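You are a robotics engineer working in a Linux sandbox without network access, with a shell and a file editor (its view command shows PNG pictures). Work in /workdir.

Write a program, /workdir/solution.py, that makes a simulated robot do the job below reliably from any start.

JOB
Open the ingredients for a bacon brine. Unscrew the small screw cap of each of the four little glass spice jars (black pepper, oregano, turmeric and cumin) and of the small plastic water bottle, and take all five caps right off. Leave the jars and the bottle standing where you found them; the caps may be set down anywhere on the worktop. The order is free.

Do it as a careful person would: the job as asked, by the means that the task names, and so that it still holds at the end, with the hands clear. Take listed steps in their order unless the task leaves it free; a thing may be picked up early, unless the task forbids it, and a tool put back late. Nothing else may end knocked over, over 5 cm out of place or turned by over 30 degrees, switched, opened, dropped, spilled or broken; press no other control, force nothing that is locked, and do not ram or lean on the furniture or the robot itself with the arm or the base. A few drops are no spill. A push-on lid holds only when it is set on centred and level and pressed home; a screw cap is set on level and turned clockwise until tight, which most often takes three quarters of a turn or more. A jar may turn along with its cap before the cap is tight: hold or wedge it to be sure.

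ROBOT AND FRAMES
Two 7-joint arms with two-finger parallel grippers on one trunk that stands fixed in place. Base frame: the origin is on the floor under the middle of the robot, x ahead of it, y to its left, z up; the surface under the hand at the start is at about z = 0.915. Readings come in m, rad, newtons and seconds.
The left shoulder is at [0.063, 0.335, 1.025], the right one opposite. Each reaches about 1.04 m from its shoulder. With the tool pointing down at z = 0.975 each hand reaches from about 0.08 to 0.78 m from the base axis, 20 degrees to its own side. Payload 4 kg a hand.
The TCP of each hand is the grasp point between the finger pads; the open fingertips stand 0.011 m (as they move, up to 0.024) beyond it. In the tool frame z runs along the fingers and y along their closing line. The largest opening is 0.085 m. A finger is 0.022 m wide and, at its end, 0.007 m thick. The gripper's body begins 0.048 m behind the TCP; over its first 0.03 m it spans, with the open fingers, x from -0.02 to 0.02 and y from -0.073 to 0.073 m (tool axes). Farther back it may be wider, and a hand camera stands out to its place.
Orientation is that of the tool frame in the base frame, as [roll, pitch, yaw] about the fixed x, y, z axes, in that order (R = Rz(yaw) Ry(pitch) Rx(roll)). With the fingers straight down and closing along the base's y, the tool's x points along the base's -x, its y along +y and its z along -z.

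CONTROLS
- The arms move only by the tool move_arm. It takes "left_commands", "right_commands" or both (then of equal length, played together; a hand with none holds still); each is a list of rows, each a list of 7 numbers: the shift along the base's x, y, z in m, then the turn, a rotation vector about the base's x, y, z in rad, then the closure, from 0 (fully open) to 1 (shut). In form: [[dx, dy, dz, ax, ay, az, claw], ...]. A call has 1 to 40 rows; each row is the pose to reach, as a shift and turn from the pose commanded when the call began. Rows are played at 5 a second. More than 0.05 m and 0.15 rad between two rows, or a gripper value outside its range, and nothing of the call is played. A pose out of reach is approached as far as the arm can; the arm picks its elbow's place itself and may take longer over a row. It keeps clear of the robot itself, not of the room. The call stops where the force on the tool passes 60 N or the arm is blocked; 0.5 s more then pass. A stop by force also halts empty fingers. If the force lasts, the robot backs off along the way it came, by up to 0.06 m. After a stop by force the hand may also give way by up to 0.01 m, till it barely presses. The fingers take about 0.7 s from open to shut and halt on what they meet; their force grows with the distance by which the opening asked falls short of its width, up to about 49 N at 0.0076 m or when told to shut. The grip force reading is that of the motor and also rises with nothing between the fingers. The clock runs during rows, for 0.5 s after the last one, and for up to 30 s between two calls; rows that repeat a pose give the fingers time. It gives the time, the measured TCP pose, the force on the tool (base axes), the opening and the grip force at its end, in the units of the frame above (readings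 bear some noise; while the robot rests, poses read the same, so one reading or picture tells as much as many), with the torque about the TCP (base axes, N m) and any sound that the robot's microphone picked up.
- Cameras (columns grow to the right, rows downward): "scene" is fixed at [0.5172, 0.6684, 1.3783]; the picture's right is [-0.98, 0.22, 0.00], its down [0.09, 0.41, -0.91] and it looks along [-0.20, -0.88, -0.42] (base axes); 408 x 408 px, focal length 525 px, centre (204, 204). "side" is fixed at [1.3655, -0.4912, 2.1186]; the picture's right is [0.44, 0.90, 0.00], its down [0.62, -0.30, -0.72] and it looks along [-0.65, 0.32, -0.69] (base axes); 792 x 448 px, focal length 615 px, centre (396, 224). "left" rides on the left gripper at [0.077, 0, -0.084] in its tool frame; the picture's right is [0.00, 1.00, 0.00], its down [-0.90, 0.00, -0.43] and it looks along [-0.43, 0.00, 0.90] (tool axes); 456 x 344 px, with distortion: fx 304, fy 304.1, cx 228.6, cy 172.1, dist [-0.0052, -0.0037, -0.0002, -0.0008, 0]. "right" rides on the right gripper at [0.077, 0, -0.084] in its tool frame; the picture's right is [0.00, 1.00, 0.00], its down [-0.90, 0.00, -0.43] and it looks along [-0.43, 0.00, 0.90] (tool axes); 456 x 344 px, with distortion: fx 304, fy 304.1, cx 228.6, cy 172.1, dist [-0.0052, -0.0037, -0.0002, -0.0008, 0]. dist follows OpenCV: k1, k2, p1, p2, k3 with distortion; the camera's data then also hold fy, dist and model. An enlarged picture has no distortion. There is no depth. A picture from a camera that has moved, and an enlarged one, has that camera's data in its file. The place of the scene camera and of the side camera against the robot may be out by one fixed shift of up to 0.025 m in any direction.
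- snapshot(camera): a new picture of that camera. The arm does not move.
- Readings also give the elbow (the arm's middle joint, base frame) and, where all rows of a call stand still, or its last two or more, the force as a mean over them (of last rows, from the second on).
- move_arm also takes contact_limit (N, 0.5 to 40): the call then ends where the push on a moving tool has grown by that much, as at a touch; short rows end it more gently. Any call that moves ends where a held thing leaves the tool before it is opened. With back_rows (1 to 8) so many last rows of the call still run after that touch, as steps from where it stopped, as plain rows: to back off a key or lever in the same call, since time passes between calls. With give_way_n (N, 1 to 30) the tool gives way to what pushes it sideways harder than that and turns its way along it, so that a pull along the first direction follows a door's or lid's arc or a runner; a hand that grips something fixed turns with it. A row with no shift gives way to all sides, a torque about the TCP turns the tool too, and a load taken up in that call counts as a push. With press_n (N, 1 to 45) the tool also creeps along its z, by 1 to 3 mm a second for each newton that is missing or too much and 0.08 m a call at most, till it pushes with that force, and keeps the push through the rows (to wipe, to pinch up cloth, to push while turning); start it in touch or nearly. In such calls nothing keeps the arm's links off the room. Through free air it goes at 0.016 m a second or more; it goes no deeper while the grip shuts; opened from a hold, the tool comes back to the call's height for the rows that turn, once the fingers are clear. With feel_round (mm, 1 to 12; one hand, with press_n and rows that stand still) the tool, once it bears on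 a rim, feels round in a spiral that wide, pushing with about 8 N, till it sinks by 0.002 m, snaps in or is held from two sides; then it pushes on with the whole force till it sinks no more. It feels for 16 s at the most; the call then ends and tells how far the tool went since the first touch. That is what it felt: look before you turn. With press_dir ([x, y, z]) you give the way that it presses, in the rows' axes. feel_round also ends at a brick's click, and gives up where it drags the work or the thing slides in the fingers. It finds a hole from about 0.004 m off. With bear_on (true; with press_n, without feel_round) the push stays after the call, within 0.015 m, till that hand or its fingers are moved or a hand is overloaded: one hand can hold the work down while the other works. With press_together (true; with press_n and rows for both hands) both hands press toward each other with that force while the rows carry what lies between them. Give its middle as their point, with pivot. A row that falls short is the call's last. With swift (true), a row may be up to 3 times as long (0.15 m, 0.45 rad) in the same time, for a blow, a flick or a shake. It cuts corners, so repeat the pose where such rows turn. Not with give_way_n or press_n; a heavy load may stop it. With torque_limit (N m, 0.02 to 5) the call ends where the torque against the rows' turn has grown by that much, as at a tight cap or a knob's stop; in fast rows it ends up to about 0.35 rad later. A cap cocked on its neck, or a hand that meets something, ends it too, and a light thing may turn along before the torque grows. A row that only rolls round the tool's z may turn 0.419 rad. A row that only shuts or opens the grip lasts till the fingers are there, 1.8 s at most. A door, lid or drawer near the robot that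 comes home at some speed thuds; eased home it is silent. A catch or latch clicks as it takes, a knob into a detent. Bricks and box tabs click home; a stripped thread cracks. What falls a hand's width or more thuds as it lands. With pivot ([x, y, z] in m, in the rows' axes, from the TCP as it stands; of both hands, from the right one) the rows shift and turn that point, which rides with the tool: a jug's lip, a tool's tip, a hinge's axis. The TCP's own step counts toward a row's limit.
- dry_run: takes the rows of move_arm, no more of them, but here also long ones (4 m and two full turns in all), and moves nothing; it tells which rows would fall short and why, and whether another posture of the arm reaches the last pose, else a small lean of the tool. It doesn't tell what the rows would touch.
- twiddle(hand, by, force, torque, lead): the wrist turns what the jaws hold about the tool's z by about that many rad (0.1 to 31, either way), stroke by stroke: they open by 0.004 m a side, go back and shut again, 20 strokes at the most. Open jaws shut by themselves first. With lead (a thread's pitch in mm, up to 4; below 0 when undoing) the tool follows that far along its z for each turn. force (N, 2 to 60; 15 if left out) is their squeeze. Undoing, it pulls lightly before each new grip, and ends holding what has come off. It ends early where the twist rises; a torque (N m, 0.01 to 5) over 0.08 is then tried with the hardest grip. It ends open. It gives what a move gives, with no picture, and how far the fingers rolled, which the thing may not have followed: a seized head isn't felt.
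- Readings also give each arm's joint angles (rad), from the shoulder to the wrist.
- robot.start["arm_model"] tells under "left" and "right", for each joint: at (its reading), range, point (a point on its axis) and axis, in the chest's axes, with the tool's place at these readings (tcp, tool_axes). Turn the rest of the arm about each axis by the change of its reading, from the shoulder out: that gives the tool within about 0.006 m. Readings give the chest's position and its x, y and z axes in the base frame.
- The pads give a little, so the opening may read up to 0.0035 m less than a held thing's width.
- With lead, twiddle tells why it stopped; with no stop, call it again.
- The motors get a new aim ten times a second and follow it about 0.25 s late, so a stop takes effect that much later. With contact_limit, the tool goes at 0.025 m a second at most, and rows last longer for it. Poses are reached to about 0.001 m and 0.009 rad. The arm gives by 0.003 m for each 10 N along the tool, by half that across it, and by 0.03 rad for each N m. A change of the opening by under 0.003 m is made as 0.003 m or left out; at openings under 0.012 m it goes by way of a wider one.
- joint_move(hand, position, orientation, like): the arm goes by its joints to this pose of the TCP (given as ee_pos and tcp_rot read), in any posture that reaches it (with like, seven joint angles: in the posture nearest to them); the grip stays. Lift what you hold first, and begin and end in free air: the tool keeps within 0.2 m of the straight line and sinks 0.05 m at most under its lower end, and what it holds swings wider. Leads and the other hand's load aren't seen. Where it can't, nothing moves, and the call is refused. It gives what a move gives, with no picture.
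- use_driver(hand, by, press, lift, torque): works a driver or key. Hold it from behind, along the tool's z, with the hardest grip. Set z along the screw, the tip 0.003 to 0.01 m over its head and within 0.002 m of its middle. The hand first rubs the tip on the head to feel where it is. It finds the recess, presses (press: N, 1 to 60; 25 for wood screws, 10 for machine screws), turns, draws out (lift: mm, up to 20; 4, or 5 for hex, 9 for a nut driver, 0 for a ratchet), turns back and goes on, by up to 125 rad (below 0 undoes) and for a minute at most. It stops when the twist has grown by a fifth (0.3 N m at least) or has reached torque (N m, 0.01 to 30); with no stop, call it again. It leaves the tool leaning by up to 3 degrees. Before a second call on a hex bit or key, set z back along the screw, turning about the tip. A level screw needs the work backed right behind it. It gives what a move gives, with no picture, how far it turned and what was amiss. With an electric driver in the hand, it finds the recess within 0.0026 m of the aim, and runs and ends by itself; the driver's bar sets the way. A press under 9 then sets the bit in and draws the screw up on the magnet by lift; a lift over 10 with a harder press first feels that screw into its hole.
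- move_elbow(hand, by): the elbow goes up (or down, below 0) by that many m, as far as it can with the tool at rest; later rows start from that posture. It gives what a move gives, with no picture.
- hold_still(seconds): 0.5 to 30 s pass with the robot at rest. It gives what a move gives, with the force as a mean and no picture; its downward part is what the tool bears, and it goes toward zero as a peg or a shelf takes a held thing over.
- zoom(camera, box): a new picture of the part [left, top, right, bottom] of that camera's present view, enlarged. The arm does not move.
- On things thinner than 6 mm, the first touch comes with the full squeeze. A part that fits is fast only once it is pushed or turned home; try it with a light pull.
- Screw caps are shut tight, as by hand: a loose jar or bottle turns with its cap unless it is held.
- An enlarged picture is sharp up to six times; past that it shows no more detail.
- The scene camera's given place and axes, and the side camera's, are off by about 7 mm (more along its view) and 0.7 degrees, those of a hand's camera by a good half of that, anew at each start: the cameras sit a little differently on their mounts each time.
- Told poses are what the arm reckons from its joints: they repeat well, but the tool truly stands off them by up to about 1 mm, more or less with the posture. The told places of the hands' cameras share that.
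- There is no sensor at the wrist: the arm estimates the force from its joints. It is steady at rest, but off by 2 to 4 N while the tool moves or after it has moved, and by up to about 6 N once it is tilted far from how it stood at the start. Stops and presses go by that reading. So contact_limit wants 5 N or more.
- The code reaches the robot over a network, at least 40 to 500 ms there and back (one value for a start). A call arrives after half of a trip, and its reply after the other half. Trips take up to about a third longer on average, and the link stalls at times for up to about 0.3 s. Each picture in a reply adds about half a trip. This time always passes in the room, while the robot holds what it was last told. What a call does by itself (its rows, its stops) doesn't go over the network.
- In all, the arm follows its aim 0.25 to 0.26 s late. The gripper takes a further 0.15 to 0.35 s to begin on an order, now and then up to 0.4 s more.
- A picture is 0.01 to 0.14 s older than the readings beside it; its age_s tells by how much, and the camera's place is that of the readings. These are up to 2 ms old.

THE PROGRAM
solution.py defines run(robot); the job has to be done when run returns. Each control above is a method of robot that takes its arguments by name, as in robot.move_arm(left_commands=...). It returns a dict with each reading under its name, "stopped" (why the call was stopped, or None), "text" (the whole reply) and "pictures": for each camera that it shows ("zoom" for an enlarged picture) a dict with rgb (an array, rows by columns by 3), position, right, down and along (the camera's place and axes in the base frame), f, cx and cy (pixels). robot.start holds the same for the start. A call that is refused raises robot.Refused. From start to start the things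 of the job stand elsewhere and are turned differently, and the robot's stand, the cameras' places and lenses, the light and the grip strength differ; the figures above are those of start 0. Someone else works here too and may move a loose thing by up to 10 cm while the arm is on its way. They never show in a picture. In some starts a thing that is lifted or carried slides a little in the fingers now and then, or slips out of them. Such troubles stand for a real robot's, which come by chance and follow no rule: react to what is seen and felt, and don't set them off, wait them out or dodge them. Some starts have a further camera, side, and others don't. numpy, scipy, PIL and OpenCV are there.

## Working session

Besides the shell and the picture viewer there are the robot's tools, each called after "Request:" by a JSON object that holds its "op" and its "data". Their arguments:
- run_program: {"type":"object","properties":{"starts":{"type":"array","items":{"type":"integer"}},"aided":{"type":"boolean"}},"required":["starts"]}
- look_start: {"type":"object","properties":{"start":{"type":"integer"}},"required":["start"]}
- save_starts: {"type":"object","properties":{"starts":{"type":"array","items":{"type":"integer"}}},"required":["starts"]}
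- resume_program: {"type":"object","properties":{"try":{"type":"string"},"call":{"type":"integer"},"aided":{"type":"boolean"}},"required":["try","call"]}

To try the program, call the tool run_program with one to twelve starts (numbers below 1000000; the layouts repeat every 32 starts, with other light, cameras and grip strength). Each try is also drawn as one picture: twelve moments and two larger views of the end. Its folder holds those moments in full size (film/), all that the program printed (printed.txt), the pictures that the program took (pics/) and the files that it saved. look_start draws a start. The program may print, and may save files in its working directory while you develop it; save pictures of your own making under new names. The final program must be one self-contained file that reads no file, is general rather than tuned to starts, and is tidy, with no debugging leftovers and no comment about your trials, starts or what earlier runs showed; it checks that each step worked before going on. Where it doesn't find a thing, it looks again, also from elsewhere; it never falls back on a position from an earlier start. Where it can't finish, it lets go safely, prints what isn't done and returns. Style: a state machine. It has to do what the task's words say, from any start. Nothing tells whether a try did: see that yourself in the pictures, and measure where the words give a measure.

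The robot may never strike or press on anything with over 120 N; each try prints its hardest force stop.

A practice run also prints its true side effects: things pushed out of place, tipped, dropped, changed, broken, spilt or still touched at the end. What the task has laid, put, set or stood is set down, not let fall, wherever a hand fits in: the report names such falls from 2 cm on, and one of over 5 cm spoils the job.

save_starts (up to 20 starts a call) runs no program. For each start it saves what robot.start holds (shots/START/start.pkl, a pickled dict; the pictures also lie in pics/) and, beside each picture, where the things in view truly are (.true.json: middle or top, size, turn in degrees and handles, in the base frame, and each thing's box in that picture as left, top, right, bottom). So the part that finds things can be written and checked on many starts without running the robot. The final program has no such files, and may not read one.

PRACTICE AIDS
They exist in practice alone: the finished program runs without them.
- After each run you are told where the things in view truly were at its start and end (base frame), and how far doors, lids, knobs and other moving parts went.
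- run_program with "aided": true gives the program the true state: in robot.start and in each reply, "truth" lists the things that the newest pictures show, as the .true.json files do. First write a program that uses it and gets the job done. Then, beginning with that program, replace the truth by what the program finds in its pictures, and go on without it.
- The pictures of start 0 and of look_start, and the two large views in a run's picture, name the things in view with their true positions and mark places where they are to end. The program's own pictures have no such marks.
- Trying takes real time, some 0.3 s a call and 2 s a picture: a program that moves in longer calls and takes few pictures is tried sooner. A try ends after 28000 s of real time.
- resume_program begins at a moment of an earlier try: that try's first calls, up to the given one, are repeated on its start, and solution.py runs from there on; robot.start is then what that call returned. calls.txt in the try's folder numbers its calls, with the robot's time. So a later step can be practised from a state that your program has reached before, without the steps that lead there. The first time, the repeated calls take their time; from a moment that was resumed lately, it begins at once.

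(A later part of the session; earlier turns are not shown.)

```bash
cd /workdir; ls runs/006_start0 runs/006_start0/film; grep -v '^    #' runs/006_start0/printed.txt | cut -c1-260 | head -120
```

```text
runs/006_start0:
calls.txt
film
film.png
log.pkl
pics
printed.txt
solution.py

runs/006_start0/film:
00_0s.png
01_39s.png
02_87s.png
03_111s.png
04_157s.png
05_236s.png
06_337s.png
07_472s.png
08_656s.png
09_769s.png
10_902s.png
11_1030s.png
> survey t=0 call 0
   found spice jar yellow [ 0.5838 -0.1375]   4
   found spice jar yellow [0.5528 0.1998]   4
   found spice jar green [0.4125 0.0742]   4
   found spice jar orange [0.5717 0.0183]   4
   found water bottle yellow [ 0.3583 -0.215 ]   3
   cal {'left': array([ 0.0003,  0.0015,  0.0037,  0.0015, -0.0047,  0.001 ]), 'right': array([-0.0006,  0.0032,  0.0031,  0.0065,  0.005 , -0.0065])}
> choose t=56 call 22
   plan spice jar with the yellow cap at [0.58, -0.14] left Grip(tilt=0.3, camera_below=False, height=0.042, setback=0.003) az 350 b1 lean 0.00 stroke [310. 390.] score 3.92
> approach t=56 call 22
> hold t=88 call 37
> centre t=92 call 39
   centred [ 0.5841 -0.1365] [([0.584, -0.137, 1.01], 64.0)]
> unscrew t=107 call 50
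> set_down t=138 call 65
set_down: the right hand didn't get where it was sent (out of reach)
> recover t=148 call 71
> survey t=157 call 75
   found spice jar yellow [ 0.6077 -0.264 ] loose  4
   found spice jar yellow [0.5529 0.1997]   4
   found spice jar green [0.4126 0.0741]   4
   found spice jar orange [0.572  0.0181]   4
   found water bottle yellow [ 0.3584 -0.215 ]   3
   found spice jar yellow [ 0.5841 -0.1365]  open 0
   cal {'left': array([ 0.0007,  0.0021,  0.0034,  0.0024, -0.0054,  0.0007]), 'right': array([-0.0011,  0.0028,  0.0032,  0.006 ,  0.0058, -0.007 ])}
> choose t=223 call 101
   plan spice jar with the orange cap at [0.57, 0.02] left Grip(tilt=0.3, camera_below=False, height=0.042, setback=0.003) az 20 b1 lean 0.00 stroke [340. 420.] score 3.55
> approach t=223 call 101
approach: no place to watch the spice jar with the orange cap at [0.57, 0.02] from
> recover t=223 call 101
> survey t=223 call 101
   found spice jar yellow [ 0.6075 -0.2639] loose  4
   found spice jar green [0.4123 0.074 ]   4
   found spice jar yellow [0.5528 0.1997]   4
   found spice jar orange [0.5718 0.0178]   4
   found water bottle yellow [ 0.3584 -0.2153]   3
   found spice jar yellow [ 0.5841 -0.1365]  open 0
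   cal {'left': array([ 0.001 ,  0.0025,  0.0029,  0.0032, -0.0061,  0.0007]), 'right': array([-0.001 ,  0.003 ,  0.0031,  0.0063,  0.0058, -0.0077])}
> choose t=280 call 123
   plan spice jar with the green cap at [0.41, 0.07] left Grip(tilt=0.3, camera_below=False, height=0.042, setback=0.003) az 270 b1 lean 0.00 stroke [ 50. 130.] score 3.82
> approach t=280 call 123
> hold t=310 call 139
> centre t=313 call 141
   centred [0.4124 0.0734] [([0.412, 0.073, 1.009], 102.0)]
> unscrew t=328 call 152
> set_down t=360 call 167
set_down: the right hand didn't get where it was sent (out of reach)
> recover t=369 call 173
> survey t=378 call 177
   found spice jar yellow [0.5529 0.1996]   4
   found spice jar yellow [ 0.6074 -0.2641] loose  4
   found spice jar orange [0.5716 0.0183]   4
   found water bottle yellow [ 0.3583 -0.2151]   3
   found spice jar green [ 0.3622 -0.0133] loose  3
   found spice jar green [0.4124 0.0734]  open 0
   found spice jar yellow [ 0.5841 -0.1365]  open 0
   cal {'left': array([ 0.0011,  0.0028,  0.0028,  0.0038, -0.0062,  0.0008]), 'right': array([-0.001 ,  0.0034,  0.0031,  0.0072,  0.0058, -0.0082])}
> choose t=437 call 202
   plan spice jar with the yellow cap at [0.55, 0.2] right Grip(tilt=0.3, camera_below=False, height=0.042, setback=0.003) az 0 b1 lean 0.00 stroke [320. 400.] score 3.92
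> approach t=437 call 202
  #206 REFUSED joint_move it found no way there; nothing moved {'hand': 'right', 'position': [0.7266139812020129, -0.12725842156678518, 1.500195335265388], 'like': [0.26180193607451174, 0.18265993402562047, 0.0095, 1.2728865257388637, -1.2245975518137184, 0.09
approach: it found no way there; nothing moved
> recover t=445 call 206
> survey t=445 call 206
   found spice jar yellow [ 0.6077 -0.2637] loose  4
   found spice jar yellow [0.5528 0.1995]   4
   found spice jar orange [0.5719 0.0182]   4
   found water bottle yellow [ 0.3585 -0.2151]   3
   found spice jar green [ 0.3621 -0.0131] loose  3
   found spice jar green [0.4124 0.0734]  open 0
   found spice jar yellow [ 0.5841 -0.1365]  open 0
   cal {'left': array([ 0.0011,  0.0029,  0.0029,  0.0041, -0.0062,  0.0009]), 'right': array([-0.0009,  0.0034,  0.0031,  0.0072,  0.0057, -0.0084])}
> choose t=500 call 228
   plan water bottle with the yellow cap at [0.36, -0.22] left Grip(tilt=0.3, camera_below=False, height=0.13, setback=0.008) az 240 b1 lean 0.00 stroke [ 10. 110.] score 4.00
> approach t=500 call 228
> hold t=530 call 244
> centre t=534 call 246
   centred [ 0.3579 -0.2152] [([0.358, -0.216, 1.125], 75.0)]
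> unscrew t=549 call 257
> set_down t=574 call 268
set_down: the right hand didn't get where it was sent (out of reach)
> recover t=588 call 274
> survey t=594 call 278
   found spice jar yellow [ 0.6077 -0.2638] loose  4
   found spice jar yellow [0.5528 0.1998]   4
   found spice jar orange [0.5715 0.0183]   4
   found water bottle yellow [ 0.4375 -0.3543] loose  3
   found spice jar green [ 0.362 -0.013] loose  3
   found water bottle yellow [ 0.3579 -0.2152]  open 0
   found spice jar green [0.4124 0.0734]  open 0
   found spice jar yellow [ 0.5841 -0.1365]  open 0
   cal {'left': array([ 0.0012,  0.0029,  0.0029,  0.0041, -0.0063,  0.001 ]), 'right': array([-0.001 ,  0.0037,  0.0029,  0.0079,  0.0059, -0.0089])}
> choose t=652 call 303
   plan spice jar with the orange cap at [0.57, 0.02] left Grip(tilt=0.3, camera_below=False, height=0.042, setback=0.003) az 20 b1 lean 0.00 stroke [340. 420.] score 3.49
> approach t=652 call 303
approach: no place to watch the spice jar with the orange cap at [0.57, 0.02] from
> recover t=652 call 303
> survey t=652 call 303
   found spice jar yellow [0.5526 0.1998]   4
   found spice jar yellow [ 0.6074 -0.2636] loose  4
   found spice jar orange [0.5714 0.018 ]   4
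   found water bottle yellow [ 0.4374 -0.3542] loose  3
   found spice jar green [ 0.3619 -0.0131] loose  3
   found water bottle yellow [ 0.3579 -0.2152]  open 0
   found spice jar green [0.4124 0.0734]  open 0
   found spice jar yellow [ 0.5841 -0.1365]  open 0
   cal {'left': array([ 0.0012,  0.0028,  0.0029,  0.004 , -0.0064,  0.0011]), 'right': array([-0.001 ,  0.0037,  0.0029,  0.0079,  0.0058, -0.009 ])}
> choose t=709 call 325
   plan spice jar with the yellow cap at [0.55, 0.2] right Grip(tilt=0.3, camera_below=False, height=0.042, setback=0.003) az 10 b1 lean 0.00 stroke [330. 410.] score 3.92
> approach t=709 call 325
> hold t=739 call 340
> centre t=743 call 342
   centred [0.5522 0.2016] [([0.553, 0.2, 1.009], 116.0)]
> unscrew t=761 call 353
> set_down t=791 call 368
> let_go t=806 call 378
opened the spice jar with the yellow cap at [0.55, 0.2]
> choose t=811 call 380
   plan spice jar with the orange cap at [0.57, 0.02] left Grip(tilt=0.3, camera_below=False, height=0.042, setback=0.003) az 20 b1 lean 0.00 stroke [340. 420.] score 3.49
> approach t=811 call 380
```

View /workdir/runs/006_start0/film.png

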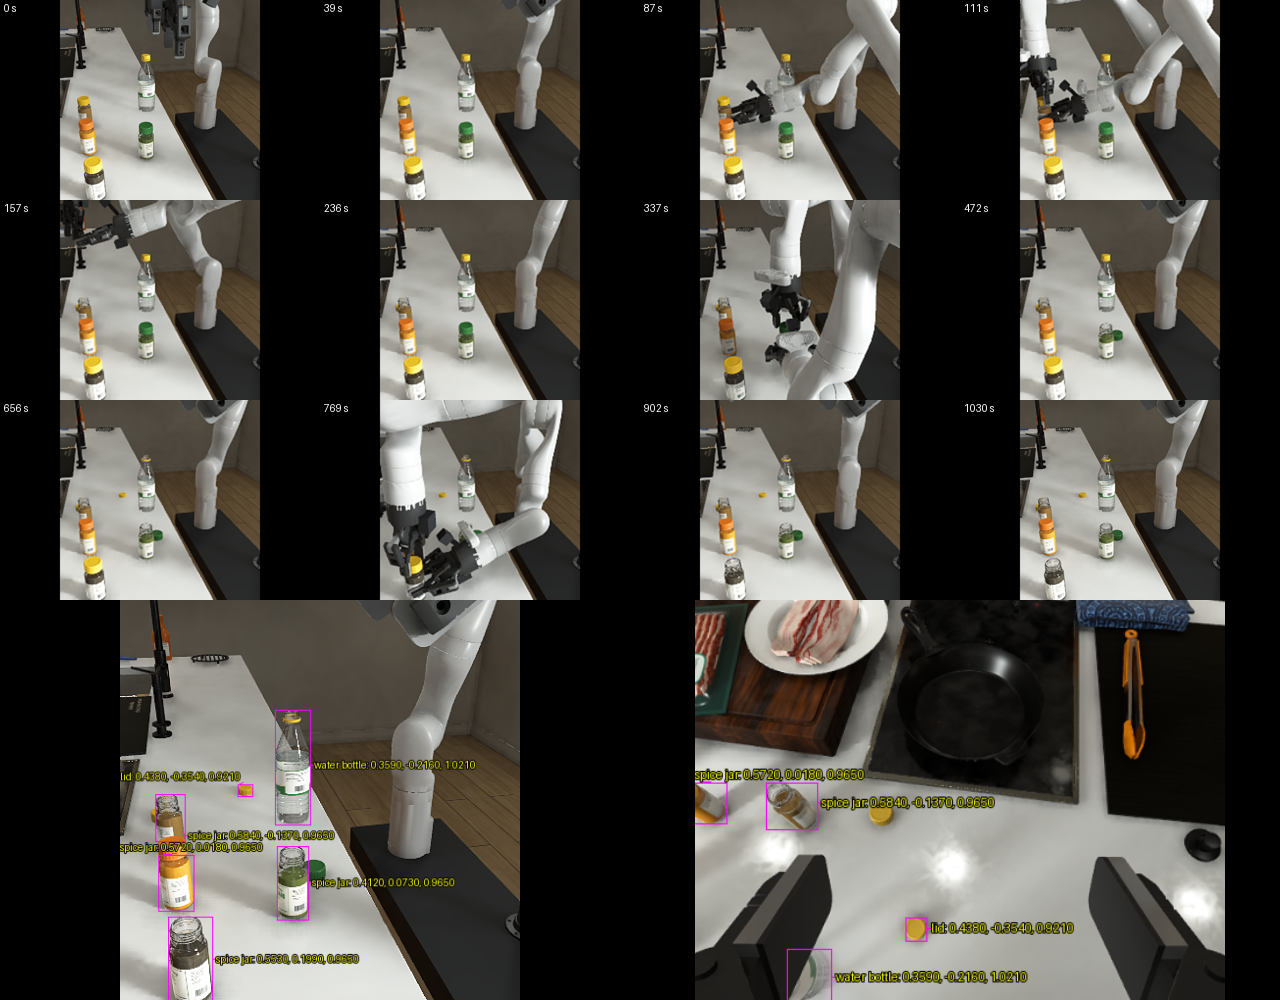

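```bash
cd /workdir; sed -n '1,90p' runs/006_start0/printed.txt | cut -c1-230
```

```text
> survey t=0 call 0
    #1 1s move_ l n1 [0.3566, 0.12, 1.2391] F [0.0, 0.0, 0.1] Mz 0.0 w 0.0853 0.0 q [0.51, 0.17, -0.14, 1.05, 0.02, 1.92, 2.5] 
    #2 5s joint l n0 [0.3844, 0.2422, 1.3248] F [0.2, 0.5, -3.5] Mz -0.07 w 0.0853 0.0 q [0.04, -0.11, 0.01, 1.14, -0.26, 1.76, 1.49] 
    #5 11s joint l n0 [0.4149, 0.338, 1.3772] F [-1.1, 0.1, -3.2] Mz 0.08 w 0.0853 0.0 q [-0.12, -0.17, -0.03, 1.08, -0.08, 1.62, 0.06] 
    #8 18s joint l n0 [0.3789, 0.2266, 1.335] F [0.7, 0.8, -2.5] Mz 0.04 w 0.0853 0.1 q [0.44, -0.12, -0.06, 1.11, 0.22, 1.75, -1.73] 
    #11 28s joint l n0 [0.42, 0.4194, 1.3607] F [-0.6, 1.0, -5.4] Mz -0.02 w 0.0853 0.2 q [-0.75, -0.26, 0.01, 1.4, -0.63, 1.41, 0.79] 
    #12 29s move_ r n1 [0.3502, -0.1381, 1.239] F [-0.2, 0.6, 0.1] Mz 0.14 w 0.0853 0.1 q [0.53, 0.13, -0.06, 1.1, 0.01, 1.92, 2.55] 
    #13 32s joint r n0 [0.3841, -0.242, 1.3251] F [0.1, 0.4, -1.4] Mz 0.1 w 0.0853 0.0 q [0.06, -0.11, 0.03, 1.13, -0.25, 1.76, 1.49] 
    #16 39s joint r n0 [0.415, -0.3381, 1.3776] F [-1.3, -0.3, -1.0] Mz 0.17 w 0.0853 0.2 q [-0.09, -0.17, -0.01, 1.08, -0.06, 1.62, 0.05] 
    #19 46s joint r n0 [0.3784, -0.2266, 1.3343] F [-0.7, 0.9, -0.6] Mz 0.17 w 0.0853 0.0 q [0.44, -0.12, -0.06, 1.12, 0.22, 1.74, -1.73] 
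    #22 56s joint r n0 [0.4199, -0.42, 1.3601] F [0.0, -0.6, -1.1] Mz 0.26 w 0.0853 0.2 q [-0.75, -0.27, 0.01, 1.41, -0.64, 1.41, 0.8] 
   found spice jar yellow [ 0.5838 -0.1375]   4
   found spice jar yellow [0.5528 0.1998]   4
   found spice jar green [0.4125 0.0742]   4
   found spice jar orange [0.5717 0.0183]   4
   found water bottle yellow [ 0.3583 -0.215 ]   3
   cal {'left': array([ 0.0003,  0.0015,  0.0037,  0.0015, -0.0047,  0.001 ]), 'right': array([-0.0006,  0.0032,  0.0031,  0.0065,  0.005 , -0.0065])}
> choose t=56 call 22
   plan spice jar with the yellow cap at [0.58, -0.14] left Grip(tilt=0.3, camera_below=False, height=0.042, setback=0.003) az 350 b1 lean 0.00 stroke [310. 390.] score 3.92
> approach t=56 call 22
    #23 62s move_ r n1 [0.4199, -0.4199, 1.3599] F [0.0, -0.5, -1.2] Mz 0.27 w 0.0853 0.0 q [-0.75, -0.27, 0.01, 1.41, -0.64, 1.41, 0.8] 
    #24 64s joint r n0 [0.5977, -0.2277, 1.266] F [-0.4, -1.9, -0.5] Mz 0.22 w 0.0853 0.0 q [-0.1, 0.44, -0.03, 0.72, -0.49, 1.74, 0.38] 
    #25 66s move_ l n1 [0.4199, 0.4196, 1.3602] F [-0.2, 0.0, -3.1] Mz 0.08 w 0.0632 0.0 q [-0.74, -0.27, 0.01, 1.41, -0.64, 1.4, 0.8] 
    #26 69s joint r n0 [0.4203, -0.4198, 1.3606] F [-0.2, -0.4, -0.6] Mz 0.33 w 0.0853 0.0 q [-0.76, -0.26, 0.01, 1.41, -0.65, 1.41, 0.8] 
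    #27 74s joint l n0 [0.6857, 0.1288, 1.4289] F [-0.2, 0.4, -4.9] Mz 0.08 w 0.0632 0.1 q [0.16, 0.09, -0.07, 1.47, -1.16, 0.2, 1.07] 
    #28 78s joint l n0 [0.5592, -0.133, 1.2099] F [-0.1, 0.4, -2.8] Mz 0.22 w 0.0632 0.0 q [1.07, 0.41, -0.05, 1.52, -1.66, -0.89, 1.35] 
    #32 81s move_ l n5 [0.5593, -0.1333, 1.0584] F [0.9, -2.1, -5.2] Mz 0.47 w 0.0632 0.0 q [1.12, 0.61, 0.03, 1.75, -1.32, -0.91, 0.8] 
    #35 87s move_ l n21 [0.5598, -0.1327, 0.9568] F [-0.7, 1.1, -5.0] Mz 0.16 w 0.0632 0.0 q [1.12, 0.8, 0.03, 1.82, -1.14, -0.98, 0.49] 
> hold t=88 call 37
    #38 90s move_ l n3 [0.5807, -0.1373, 0.9579] F [-3.0, 0.0, -3.8] Mz 0.18 w 0.0632 0.1 q [1.09, 0.81, 0.04, 1.76, -1.14, -0.93, 0.52] 
    #39 92s move_ l n1 [0.5809, -0.1369, 0.957] F [0.2, -0.2, -3.9] Mz 0.29 w 0.0412 48.8 q [1.09, 0.81, 0.04, 1.76, -1.14, -0.93, 0.52] 
> centre t=92 call 39
    #40 93s move_ r n1 [0.4203, -0.4199, 1.3604] F [0.6, -1.0, -0.7] Mz 0.32 w 0.0551 0.1 q [-0.76, -0.26, 0.01, 1.4, -0.65, 1.41, 0.8] 
    #41 97s joint r n0 [0.5841, -0.1368, 1.2099] F [-0.5, -1.3, -0.4] Mz 0.22 w 0.0551 0.1 q [0.34, 0.47, -0.02, 0.74, 0.0, 1.69, 0.17] 
    #42 98s move_ r n5 [0.5832, -0.1384, 1.0644] F [-1.2, -0.7, 1.2] Mz 0.25 w 0.0551 0.1 q [0.34, 0.61, -0.02, 0.94, 0.01, 1.58, 0.17] 
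    #45 102s move_ r n11 [0.584, -0.1369, 1.0637] F [-2.2, -1.3, -0.6] Mz 0.17 w 0.0551 0.1 q [0.47, 0.62, 0.27, 0.95, -0.16, 1.59, -1.13] 
    #48 105s move_ r n1 [0.5842, -0.1358, 1.0482] F [0.7, -0.3, -0.5] Mz 0.13 w 0.0551 0.1 q [0.48, 0.63, 0.27, 0.98, -0.16, 1.56, -1.13] 
    #49 106s move_ r n5 [0.584, -0.1365, 1.0234] F [-0.4, -0.9, 0.6] Mz 0.15 w 0.0551 0.1 q [0.48, 0.63, 0.26, 1.06, -0.15, 1.48, -1.13] 
    #50 107s move_ r n1 [0.584, -0.1366, 1.0238] F [-0.7, -0.1, 0.8] Mz 0.17 w 0.0551 0.0 q [0.48, 0.62, 0.26, 1.06, -0.16, 1.47, -1.12] 
   centred [ 0.5841 -0.1365] [([0.584, -0.137, 1.01], 64.0)]
> unscrew t=107 call 50
    #51 108s move_ r n1 [0.5841, -0.1366, 1.024] F [-1.3, -0.8, 0.3] Mz 0.14 w 0.0391 48.9 q [0.48, 0.62, 0.26, 1.06, -0.16, 1.47, -1.12] 
    #52 111s move_ r n11 [0.5841, -0.1373, 1.0248] F [-2.1, -4.2, 0.6] Mz 0.04 w 0.0391 48.8 q [0.32, 0.63, -0.05, 1.04, 0.03, 1.48, 0.16] 
    #53 112s move_ r n1 [0.5842, -0.1363, 1.0247] F [-0.2, 0.2, -0.2] Mz 0.15 w 0.0508 0.1 q [0.32, 0.63, -0.06, 1.04, 0.02, 1.47, 0.16] 
    #54 115s move_ r n11 [0.5843, -0.1368, 1.0255] F [-0.7, -0.3, -0.4] Mz 0.1 w 0.0508 0.0 q [0.48, 0.62, 0.25, 1.06, -0.15, 1.47, -1.13] 
    #55 117s move_ r n1 [0.584, -0.1371, 1.0255] F [-0.4, -1.1, 0.3] Mz 0.18 w 0.0391 48.6 q [0.47, 0.62, 0.25, 1.06, -0.15, 1.47, -1.12] 
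    #56 120s move_ r n11 [0.584, -0.1376, 1.0263] F [0.0, -1.1, -1.3] Mz -0.07 w 0.0391 48.3 q [0.33, 0.63, -0.04, 1.04, 0.02, 1.48, 0.16] 
    #57 121s move_ r n1 [0.584, -0.1369, 1.0264] F [-1.8, -1.2, -0.8] Mz 0.04 w 0.0508 0.1 q [0.33, 0.63, -0.04, 1.04, 0.02, 1.48, 0.17] 
    #58 124s move_ r n11 [0.5837, -0.1368, 1.026] F [-0.6, 1.6, -0.5] Mz 0.12 w 0.0508 0.1 q [0.48, 0.62, 0.27, 1.06, -0.16, 1.47, -1.12] 
    #59 126s move_ r n1 [0.5836, -0.1371, 1.0265] F [-0.6, 0.6, 0.0] Mz 0.13 w 0.0389 48.1 q [0.48, 0.62, 0.27, 1.06, -0.16, 1.47, -1.12] 
    #60 129s move_ r n11 [0.5836, -0.1374, 1.0274] F [-1.1, -3.0, -0.5] Mz -0.04 w 0.0389 48.4 q [0.33, 0.63, -0.05, 1.04, 0.03, 1.48, 0.16] 
    #61 130s move_ r n1 [0.5841, -0.1366, 1.0275] F [-1.3, -1.0, -0.2] Mz -0.09 w 0.0508 0.0 q [0.32, 0.63, -0.05, 1.04, 0.02, 1.48, 0.16] 
    #62 133s move_ r n11 [0.5839, -0.1361, 1.028] F [0.4, -0.5, -0.8] Mz 0.16 w 0.0508 0.0 q [0.48, 0.62, 0.26, 1.06, -0.15, 1.47, -1.13] 
    #63 134s move_ r n1 [0.5837, -0.1372, 1.028] F [-0.8, -0.8, 0.2] Mz 0.17 w 0.0389 48.1 q [0.48, 0.62, 0.26, 1.06, -0.15, 1.47, -1.12] 
    #64 137s move_ r n11 [0.584, -0.1373, 1.0284] F [-1.2, -1.1, 0.4] Mz 0.04 w 0.0389 47.3 q [0.34, 0.62, -0.02, 1.04, 0.01, 1.48, 0.17] 
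    #65 138s move_ r n3 [0.5838, -0.1372, 1.0326] F [-0.9, -0.2, -0.7] Mz -0.04 w 0.0389 47.8 q [0.34, 0.62, -0.02, 1.03, 0.01, 1.49, 0.17] 
> set_down t=138 call 65
    #66 140s move_ r n3 [0.5841, -0.1371, 1.0564] F [-2.0, -0.2, -0.7] Mz -0.09 w 0.0389 47.5 q [0.34, 0.62, -0.02, 0.96, 0.01, 1.57, 0.17] 
    #67 142s move_ r n6 [0.6066, -0.2651, 1.056] F [-0.6, 0.7, -0.2] Mz -0.01 w 0.0389 48.3 q [0.11, 0.6, -0.01, 1.0, -0.0, 1.55, 0.41] 
    #68 144s move_ r n6 [0.6068, -0.2649, 0.9542] F [-1.9, -1.2, 0.6] Mz 0.32 w 0.0389 47.5 q [0.1, 0.64, -0.02, 1.24, 0.0, 1.26, 0.4] 
    #69 145s move_ r n4 [0.6071, -0.2645, 0.9398] F [-4.1, -0.5, 7.4] Mz 0.24 w 0.0389 47.7 q [0.1, 0.66, -0.02, 1.27, 0.0, 1.22, 0.4] 
    #70 147s move_ r n1 [0.6071, -0.2644, 0.9398] F [-2.1, 0.0, 0.4] Mz 0.22 w 0.0508 0.2 q [0.1, 0.66, -0.02, 1.27, 0.0, 1.22, 0.4] 
    #71 148s move_ r n6 [0.6067, -0.2647, 1.0525] F [-0.2, -1.7, -0.7] Mz 0.19 w 0.0508 0.0 q [0.1, 0.6, -0.02, 1.01, 0.0, 1.54, 0.4] 
set_down: the right hand didn't get where it was sent (out of reach)
> recover t=148 call 71
    #72 149s move_ r n1 [0.6066, -0.2647, 1.0521] F [-0.2, -1.3, -0.6] Mz 0.19 w 0.0508 0.0 q [0.1, 0.6, -0.02, 1.01, 0.0, 1.54, 0.4] 
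    #73 152s move_ r n9 [0.6056, -0.265, 1.2102] F [-1.2, -0.6, 0.6] Mz 0.17 w 0.0508 0.2 q [0.11, 0.58, -0.01, 0.52, 0.01, 1.92, 0.4] 
    #74 153s move_ l n1 [0.5806, -0.1369, 0.957] F [-0.5, 0.6, -2.7] Mz 0.15 w 0.0635 0.1 q [1.09, 0.81, 0.04, 1.76, -1.14, -0.93, 0.52] 
    #75 157s move_ l n16 [0.5591, -0.1331, 1.2108] F [0.0, -0.1, -5.8] Mz 0.11 w 0.0635 0.1 q [1.09, 0.41, -0.02, 1.52, -1.67, -0.88, 1.36] 
> survey t=157 call 75
    #76 158s move_ l n1 [0.5589, -0.1333, 1.2097] F [0.3, 0.3, -6.2] Mz 0.09 w 0.0853 0.0 q [1.09, 0.41, -0.02, 1.52, -1.67, -0.88, 1.35] 
    #77 160s joint l n0 [0.5217, -0.0611, 1.4433] F [0.7, 0.3, -5.0] Mz 0.09 w 0.0853 0.0 q [1.06, 0.11, -0.05, 1.42, -1.67, -0.88, 1.36] 
    #78 163s joint l n0 [0.4898, -0.0543, 1.6368] F [1.0, -0.8, -6.5] Mz 0.2 w 0.0853 0.1 q [0.87, -0.04, 0.05, 1.32, -1.28, -0.17, 1.39] 
    #79 165s joint l n0 [0.4199, -0.0281, 1.6574] F [1.1, -1.1, -5.5] Mz 0.09 w 0.0853 0.0 q [0.57, -0.15, 0.0, 1.23, -0.95, 0.44, 1.41] 
    #80 170s joint l n0 [0.2796, 0.245, 1.4464] F [-0.2, 0.4, -4.2] Mz 0.04 w 0.0853 0.1 q [0.06, -0.41, 0.0, 1.04, -0.23, 1.75, 1.48] 
    #81 171s joint l n0 [0.3849, 0.2421, 1.3247] F [-1.2, 1.7, -1.4] Mz -0.03 w 0.0853 0.0 q [0.05, -0.11, 0.02, 1.14, -0.26, 1.75, 1.5] 
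    #84 178s joint l n0 [0.4148, 0.3382, 1.3775] F [0.8, -1.5, -1.8] Mz 0.19 w 0.0853 0.0 q [-0.11, -0.17, -0.02, 1.08, -0.07, 1.62, 0.06] 
    #87 185s joint l n0 [0.3789, 0.2269, 1.3352] F [0.1, -0.1, -3.3] Mz 0.1 w 0.0853 0.0 q [0.44, -0.12, -0.06, 1.11, 0.22, 1.75, -1.73] 
    #90 194s joint l n0 [0.4202, 0.4202, 1.36] F [-0.9, 1.1, -2.4] Mz -0.06 w 0.0853 0.0 q [-0.74, -0.26, 0.01, 1.4, -0.63, 1.41, 0.79] 
    #91 196s move_ r n1 [0.6058, -0.2647, 1.2098] F [-0.5, -0.9, 0.7] Mz 0.09 w 0.0853 0.1 q [0.11, 0.58, -0.01, 0.52, 0.01, 1.92, 0.4] 
    #92 200s joint r n0 [0.3844, -0.2419, 1.3247] F [-0.7, -0.4, -1.3] Mz 0.16 w 0.0853 0.1 q [0.01, -0.11, -0.0, 1.14, -0.27, 1.76, 1.5] 
    #95 206s joint r n0 [0.4148, -0.3374, 1.3773] F [0.3, -0.5, -2.2] Mz 0.23 w 0.0853 0.0 q [-0.09, -0.17, -0.01, 1.08, -0.06, 1.62, 0.06] 
    #98 214s joint r n0 [0.3785, -0.227, 1.3342] F [-0.7, -0.5, -0.2] Mz 0.18 w 0.0853 0.1 q [0.44, -0.12, -0.06, 1.12, 0.22, 1.74, -1.73] 
    #101 223s joint r n0 [0.4204, -0.4205, 1.3601] F [-1.9, -0.7, -3.5] Mz 0.26 w 0.0853 0.1 q [-0.74, -0.26, 0.01, 1.4, -0.64, 1.41, 0.8] 
   found spice jar yellow [ 0.6077 -0.264 ] loose  4
   found spice jar yellow [0.5529 0.1997]   4
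   found spice jar green [0.4126 0.0741]   4
   found spice jar orange [0.572  0.0181]   4
   found water bottle yellow [ 0.3584 -0.215 ]   3
   found spice jar yellow [ 0.5841 -0.1365]  open 0
```

```bash
cd /workdir; grep -n -B6 -A2 'REFUSED' runs/006_start0/printed.txt | cut -c1-500; grep -n -A36 'choose t=709' runs/006_start0/printed.txt | cut -c1-230; grep cpu runs/006_start0/printed.txt
```

```text
190-> choose t=437 call 202
191-   plan spice jar with the yellow cap at [0.55, 0.2] right Grip(tilt=0.3, camera_below=False, height=0.042, setback=0.003) az 0 b1 lean 0.00 stroke [320. 400.] score 3.92
192-> approach t=437 call 202
193-    #203 440s move_ l n1 [0.4198, 0.4198, 1.36] F [-1.5, 1.1, -3.3] Mz -0.05 w 0.0853 0.1 q [-0.75, -0.27, 0.01, 1.41, -0.64, 1.41, 0.8] 
194-    #204 444s joint l n0 [0.5913, 0.3327, 1.2443] F [-0.3, 1.5, -3.2] Mz -0.02 w 0.0853 0.0 q [-0.4, 0.57, -0.07, 0.65, -0.68, 1.92, 0.51] 
195-    #205 445s move_ r n1 [0.4195, -0.4197, 1.3601] F [0.0, -0.8, -1.7] Mz 0.42 w 0.0629 0.0 q [-0.73, -0.27, 0.02, 1.41, -0.63, 1.4, 0.79] 
196:  #206 REFUSED joint_move it found no way there; nothing moved {'hand': 'right', 'position': [0.7266139812020129, -0.12725842156678518, 1.500195335265388], 'like': [0.26180193607451174, 0.18265993402562047, 0.0095, 1.2728865257388637, -1.2245975518137184, 0.09599269983423242, 1.1288615205278265], 'orientation': [-0.8019693830810015, -1.4527344470090084, -1.993115953691368]}
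197-approach: it found no way there; nothing moved
198-> recover t=445 call 206
315:> choose t=709 call 325
316-   plan spice jar with the yellow cap at [0.55, 0.2] right Grip(tilt=0.3, camera_below=False, height=0.042, setback=0.003) az 10 b1 lean 0.00 stroke [330. 410.] score 3.92
317-> approach t=709 call 325
318-    #326 713s move_ l n1 [0.4203, 0.4199, 1.3605] F [0.8, 0.5, -3.3] Mz 0.08 w 0.0844 0.0 q [-0.74, -0.26, 0.01, 1.4, -0.64, 1.41, 0.79] 
319-    #327 715s joint l n0 [0.5669, 0.2901, 1.2662] F [-0.7, 1.2, -1.9] Mz -0.01 w 0.0844 0.0 q [-0.24, 0.38, -0.01, 0.81, -0.53, 1.78, 0.52] 
320-    #328 716s move_ r n1 [0.4199, -0.4201, 1.3602] F [-1.0, -1.4, -1.3] Mz 0.32 w 0.0632 0.1 q [-0.74, -0.26, 0.02, 1.4, -0.64, 1.42, 0.8] 
321-    #329 720s joint l n0 [0.4196, 0.42, 1.36] F [1.6, 0.8, -2.3] Mz 0.06 w 0.0844 0.0 q [-0.76, -0.26, 0.0, 1.4, -0.64, 1.42, 0.8] 
322-    #330 724s joint r n0 [0.7018, -0.1012, 1.457] F [-0.9, -2.7, -1.6] Mz 0.62 w 0.0632 0.1 q [0.25, 0.14, -0.03, 1.38, -1.23, 0.16, 1.14] 
323-    #331 728s joint r n0 [0.528, 0.1955, 1.2095] F [-2.1, 0.4, -2.2] Mz 0.41 w 0.0632 0.0 q [1.18, 0.51, -0.06, 1.36, -1.71, -1.0, 1.4] 
324-    #335 732s move_ r n5 [0.5278, 0.1957, 1.0577] F [-0.2, -0.6, -1.1] Mz 0.52 w 0.0632 0.0 q [1.23, 0.69, 0.03, 1.59, -1.47, -0.97, 0.92] 
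325-    #338 738s move_ r n21 [0.5281, 0.1954, 0.9569] F [-1.7, -0.5, -0.9] Mz 0.52 w 0.0632 0.1 q [1.24, 0.86, 0.04, 1.64, -1.34, -0.99, 0.65] 
326-> hold t=739 call 340
327-    #341 741s move_ r n3 [0.5499, 0.1992, 0.9568] F [-0.5, -0.8, -2.9] Mz 0.47 w 0.0632 0.1 q [1.21, 0.87, 0.06, 1.6, -1.32, -0.96, 0.67] 
328-    #342 743s move_ r n1 [0.5502, 0.199, 0.957] F [-1.2, -2.4, -2.5] Mz 0.67 w 0.0412 47.9 q [1.21, 0.87, 0.06, 1.6, -1.32, -0.95, 0.66] 
329-> centre t=743 call 342
330-    #343 744s move_ l n1 [0.42, 0.4199, 1.3599] F [-1.1, 0.6, -3.2] Mz 0.11 w 0.0551 0.0 q [-0.76, -0.26, 0.0, 1.4, -0.64, 1.42, 0.8] 
331-    #344 750s joint l n0 [0.5523, 0.1995, 1.21] F [0.9, 1.2, 0.6] Mz 0.01 w 0.0551 0.0 q [0.25, 0.44, -0.01, 0.78, 0.0, 1.81, -1.13] 
332-    #345 752s move_ l n5 [0.5524, 0.2003, 1.0633] F [3.2, -0.2, -0.5] Mz 0.2 w 0.0551 0.0 q [0.25, 0.49, -0.0, 1.16, 0.0, 1.5, -1.13] 
333-    #348 756s move_ l n11 [0.5526, 0.1993, 1.064] F [1.4, 0.9, -2.2] Mz 0.05 w 0.0551 0.1 q [0.1, 0.5, -0.29, 1.15, 0.14, 1.5, 0.15] 
334-    #351 758s move_ l n1 [0.5522, 0.2019, 1.0487] F [0.7, 0.1, -0.6] Mz 0.12 w 0.0551 0.0 q [0.08, 0.51, -0.3, 1.2, 0.14, 1.46, 0.17] 
335-    #352 760s move_ l n5 [0.5523, 0.2017, 1.0228] F [0.8, -0.2, -0.2] Mz 0.15 w 0.0551 0.0 q [0.09, 0.52, -0.29, 1.26, 0.15, 1.38, 0.15] 
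336-    #353 761s move_ l n1 [0.5525, 0.2015, 1.0239] F [1.1, 0.7, -1.0] Mz 0.12 w 0.0551 0.0 q [0.08, 0.52, -0.29, 1.26, 0.14, 1.38, 0.16] 
337-   centred [0.5522 0.2016] [([0.553, 0.2, 1.009], 116.0)]
338-> unscrew t=761 call 353
339-    #354 762s move_ l n1 [0.5517, 0.2007, 1.0242] F [1.3, -0.4, -0.3] Mz 0.17 w 0.0389 48.9 q [0.08, 0.52, -0.3, 1.26, 0.14, 1.38, 0.17] 
340-    #355 765s move_ l n11 [0.5516, 0.1999, 1.0252] F [0.8, -2.7, -2.1] Mz 0.03 w 0.0389 48.7 q [0.27, 0.49, 0.03, 1.28, -0.02, 1.37, -1.11] 
341-    #356 766s move_ l n1 [0.5527, 0.2018, 1.0251] F [1.4, 1.3, -3.0] Mz 0.04 w 0.0508 0.0 q [0.27, 0.49, 0.03, 1.27, -0.01, 1.37, -1.12] 
342-    #357 769s move_ l n11 [0.5519, 0.2009, 1.0252] F [1.0, -0.5, -1.4] Mz 0.04 w 0.0508 0.1 q [0.07, 0.51, -0.31, 1.27, 0.15, 1.38, 0.16] 
343-    #358 770s move_ l n1 [0.5517, 0.2008, 1.0255] F [0.2, -0.5, -0.5] Mz -0.02 w 0.0389 47.8 q [0.07, 0.51, -0.31, 1.27, 0.15, 1.38, 0.16] 
344-    #359 773s move_ l n11 [0.5517, 0.1996, 1.0263] F [-0.1, -2.6, -0.3] Mz -0.03 w 0.0389 48.3 q [0.26, 0.49, 0.01, 1.27, -0.0, 1.37, -1.12] 
345-    #360 774s move_ l n1 [0.552, 0.2012, 1.0264] F [2.9, 0.4, -1.6] Mz 0.04 w 0.0505 0.1 q [0.26, 0.49, 0.01, 1.27, -0.0, 1.37, -1.12] 
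346-    #361 777s move_ l n11 [0.5524, 0.2015, 1.0267] F [0.1, -1.7, 0.7] Mz -0.07 w 0.0505 0.1 q [0.09, 0.51, -0.29, 1.26, 0.14, 1.38, 0.16] 
347-    #362 778s move_ l n1 [0.552, 0.2005, 1.0272] F [0.1, -3.1, 1.5] Mz 0.04 w 0.0389 48.8 q [0.08, 0.51, -0.29, 1.26, 0.14, 1.38, 0.17] 
348-    #363 781s move_ l n11 [0.5521, 0.2, 1.0282] F [-0.4, -3.8, -0.8] Mz -0.02 w 0.0389 48.5 q [0.27, 0.49, 0.03, 1.26, -0.02, 1.38, -1.11] 
349-    #364 782s move_ l n1 [0.552, 0.2017, 1.0275] F [0.9, -0.3, -0.1] Mz 0.24 w 0.0516 0.1 q [0.27, 0.49, 0.03, 1.27, -0.02, 1.38, -1.11] 
350-    #365 785s move_ l n11 [0.5517, 0.2016, 1.0275] F [0.8, 0.5, -0.8] Mz -0.01 w 0.0516 0.1 q [0.08, 0.52, -0.3, 1.26, 0.15, 1.39, 0.16] 
351-    #366 787s move_ l n1 [0.5516, 0.2011, 1.0279] F [1.1, -0.6, -1.2] Mz 0.09 w 0.0383 47.9 q [0.08, 0.52, -0.3, 1.25, 0.14, 1.39, 0.16] 
   cpu 6.2
```

```bash
cd /workdir; sed -n '66,74p' runs/006_start0/calls.txt | cut -c1-400; ls runs/006_start0/pics | head -8; ls runs/006_start0/pics | wc -l; du -sh runs/006_start0; df -h /workdir | tail -1
```

```text
66 140.0 s move_arm
67 141.8 s move_arm
68 143.6 s move_arm
69 145.0 s move_arm
70 146.6 s move_arm
71 148.4 s move_arm
72 149.2 s move_arm
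73 151.6 s move_arm
74 153.0 s move_arm
000_left.json
000_left.png
000_right.json
000_right.png
000_scene.json
000_scene.png
000_side.json
000_side.png
182
44M	runs/006_start0
/dev/vda        252G  1.6G   80G   2% /
```

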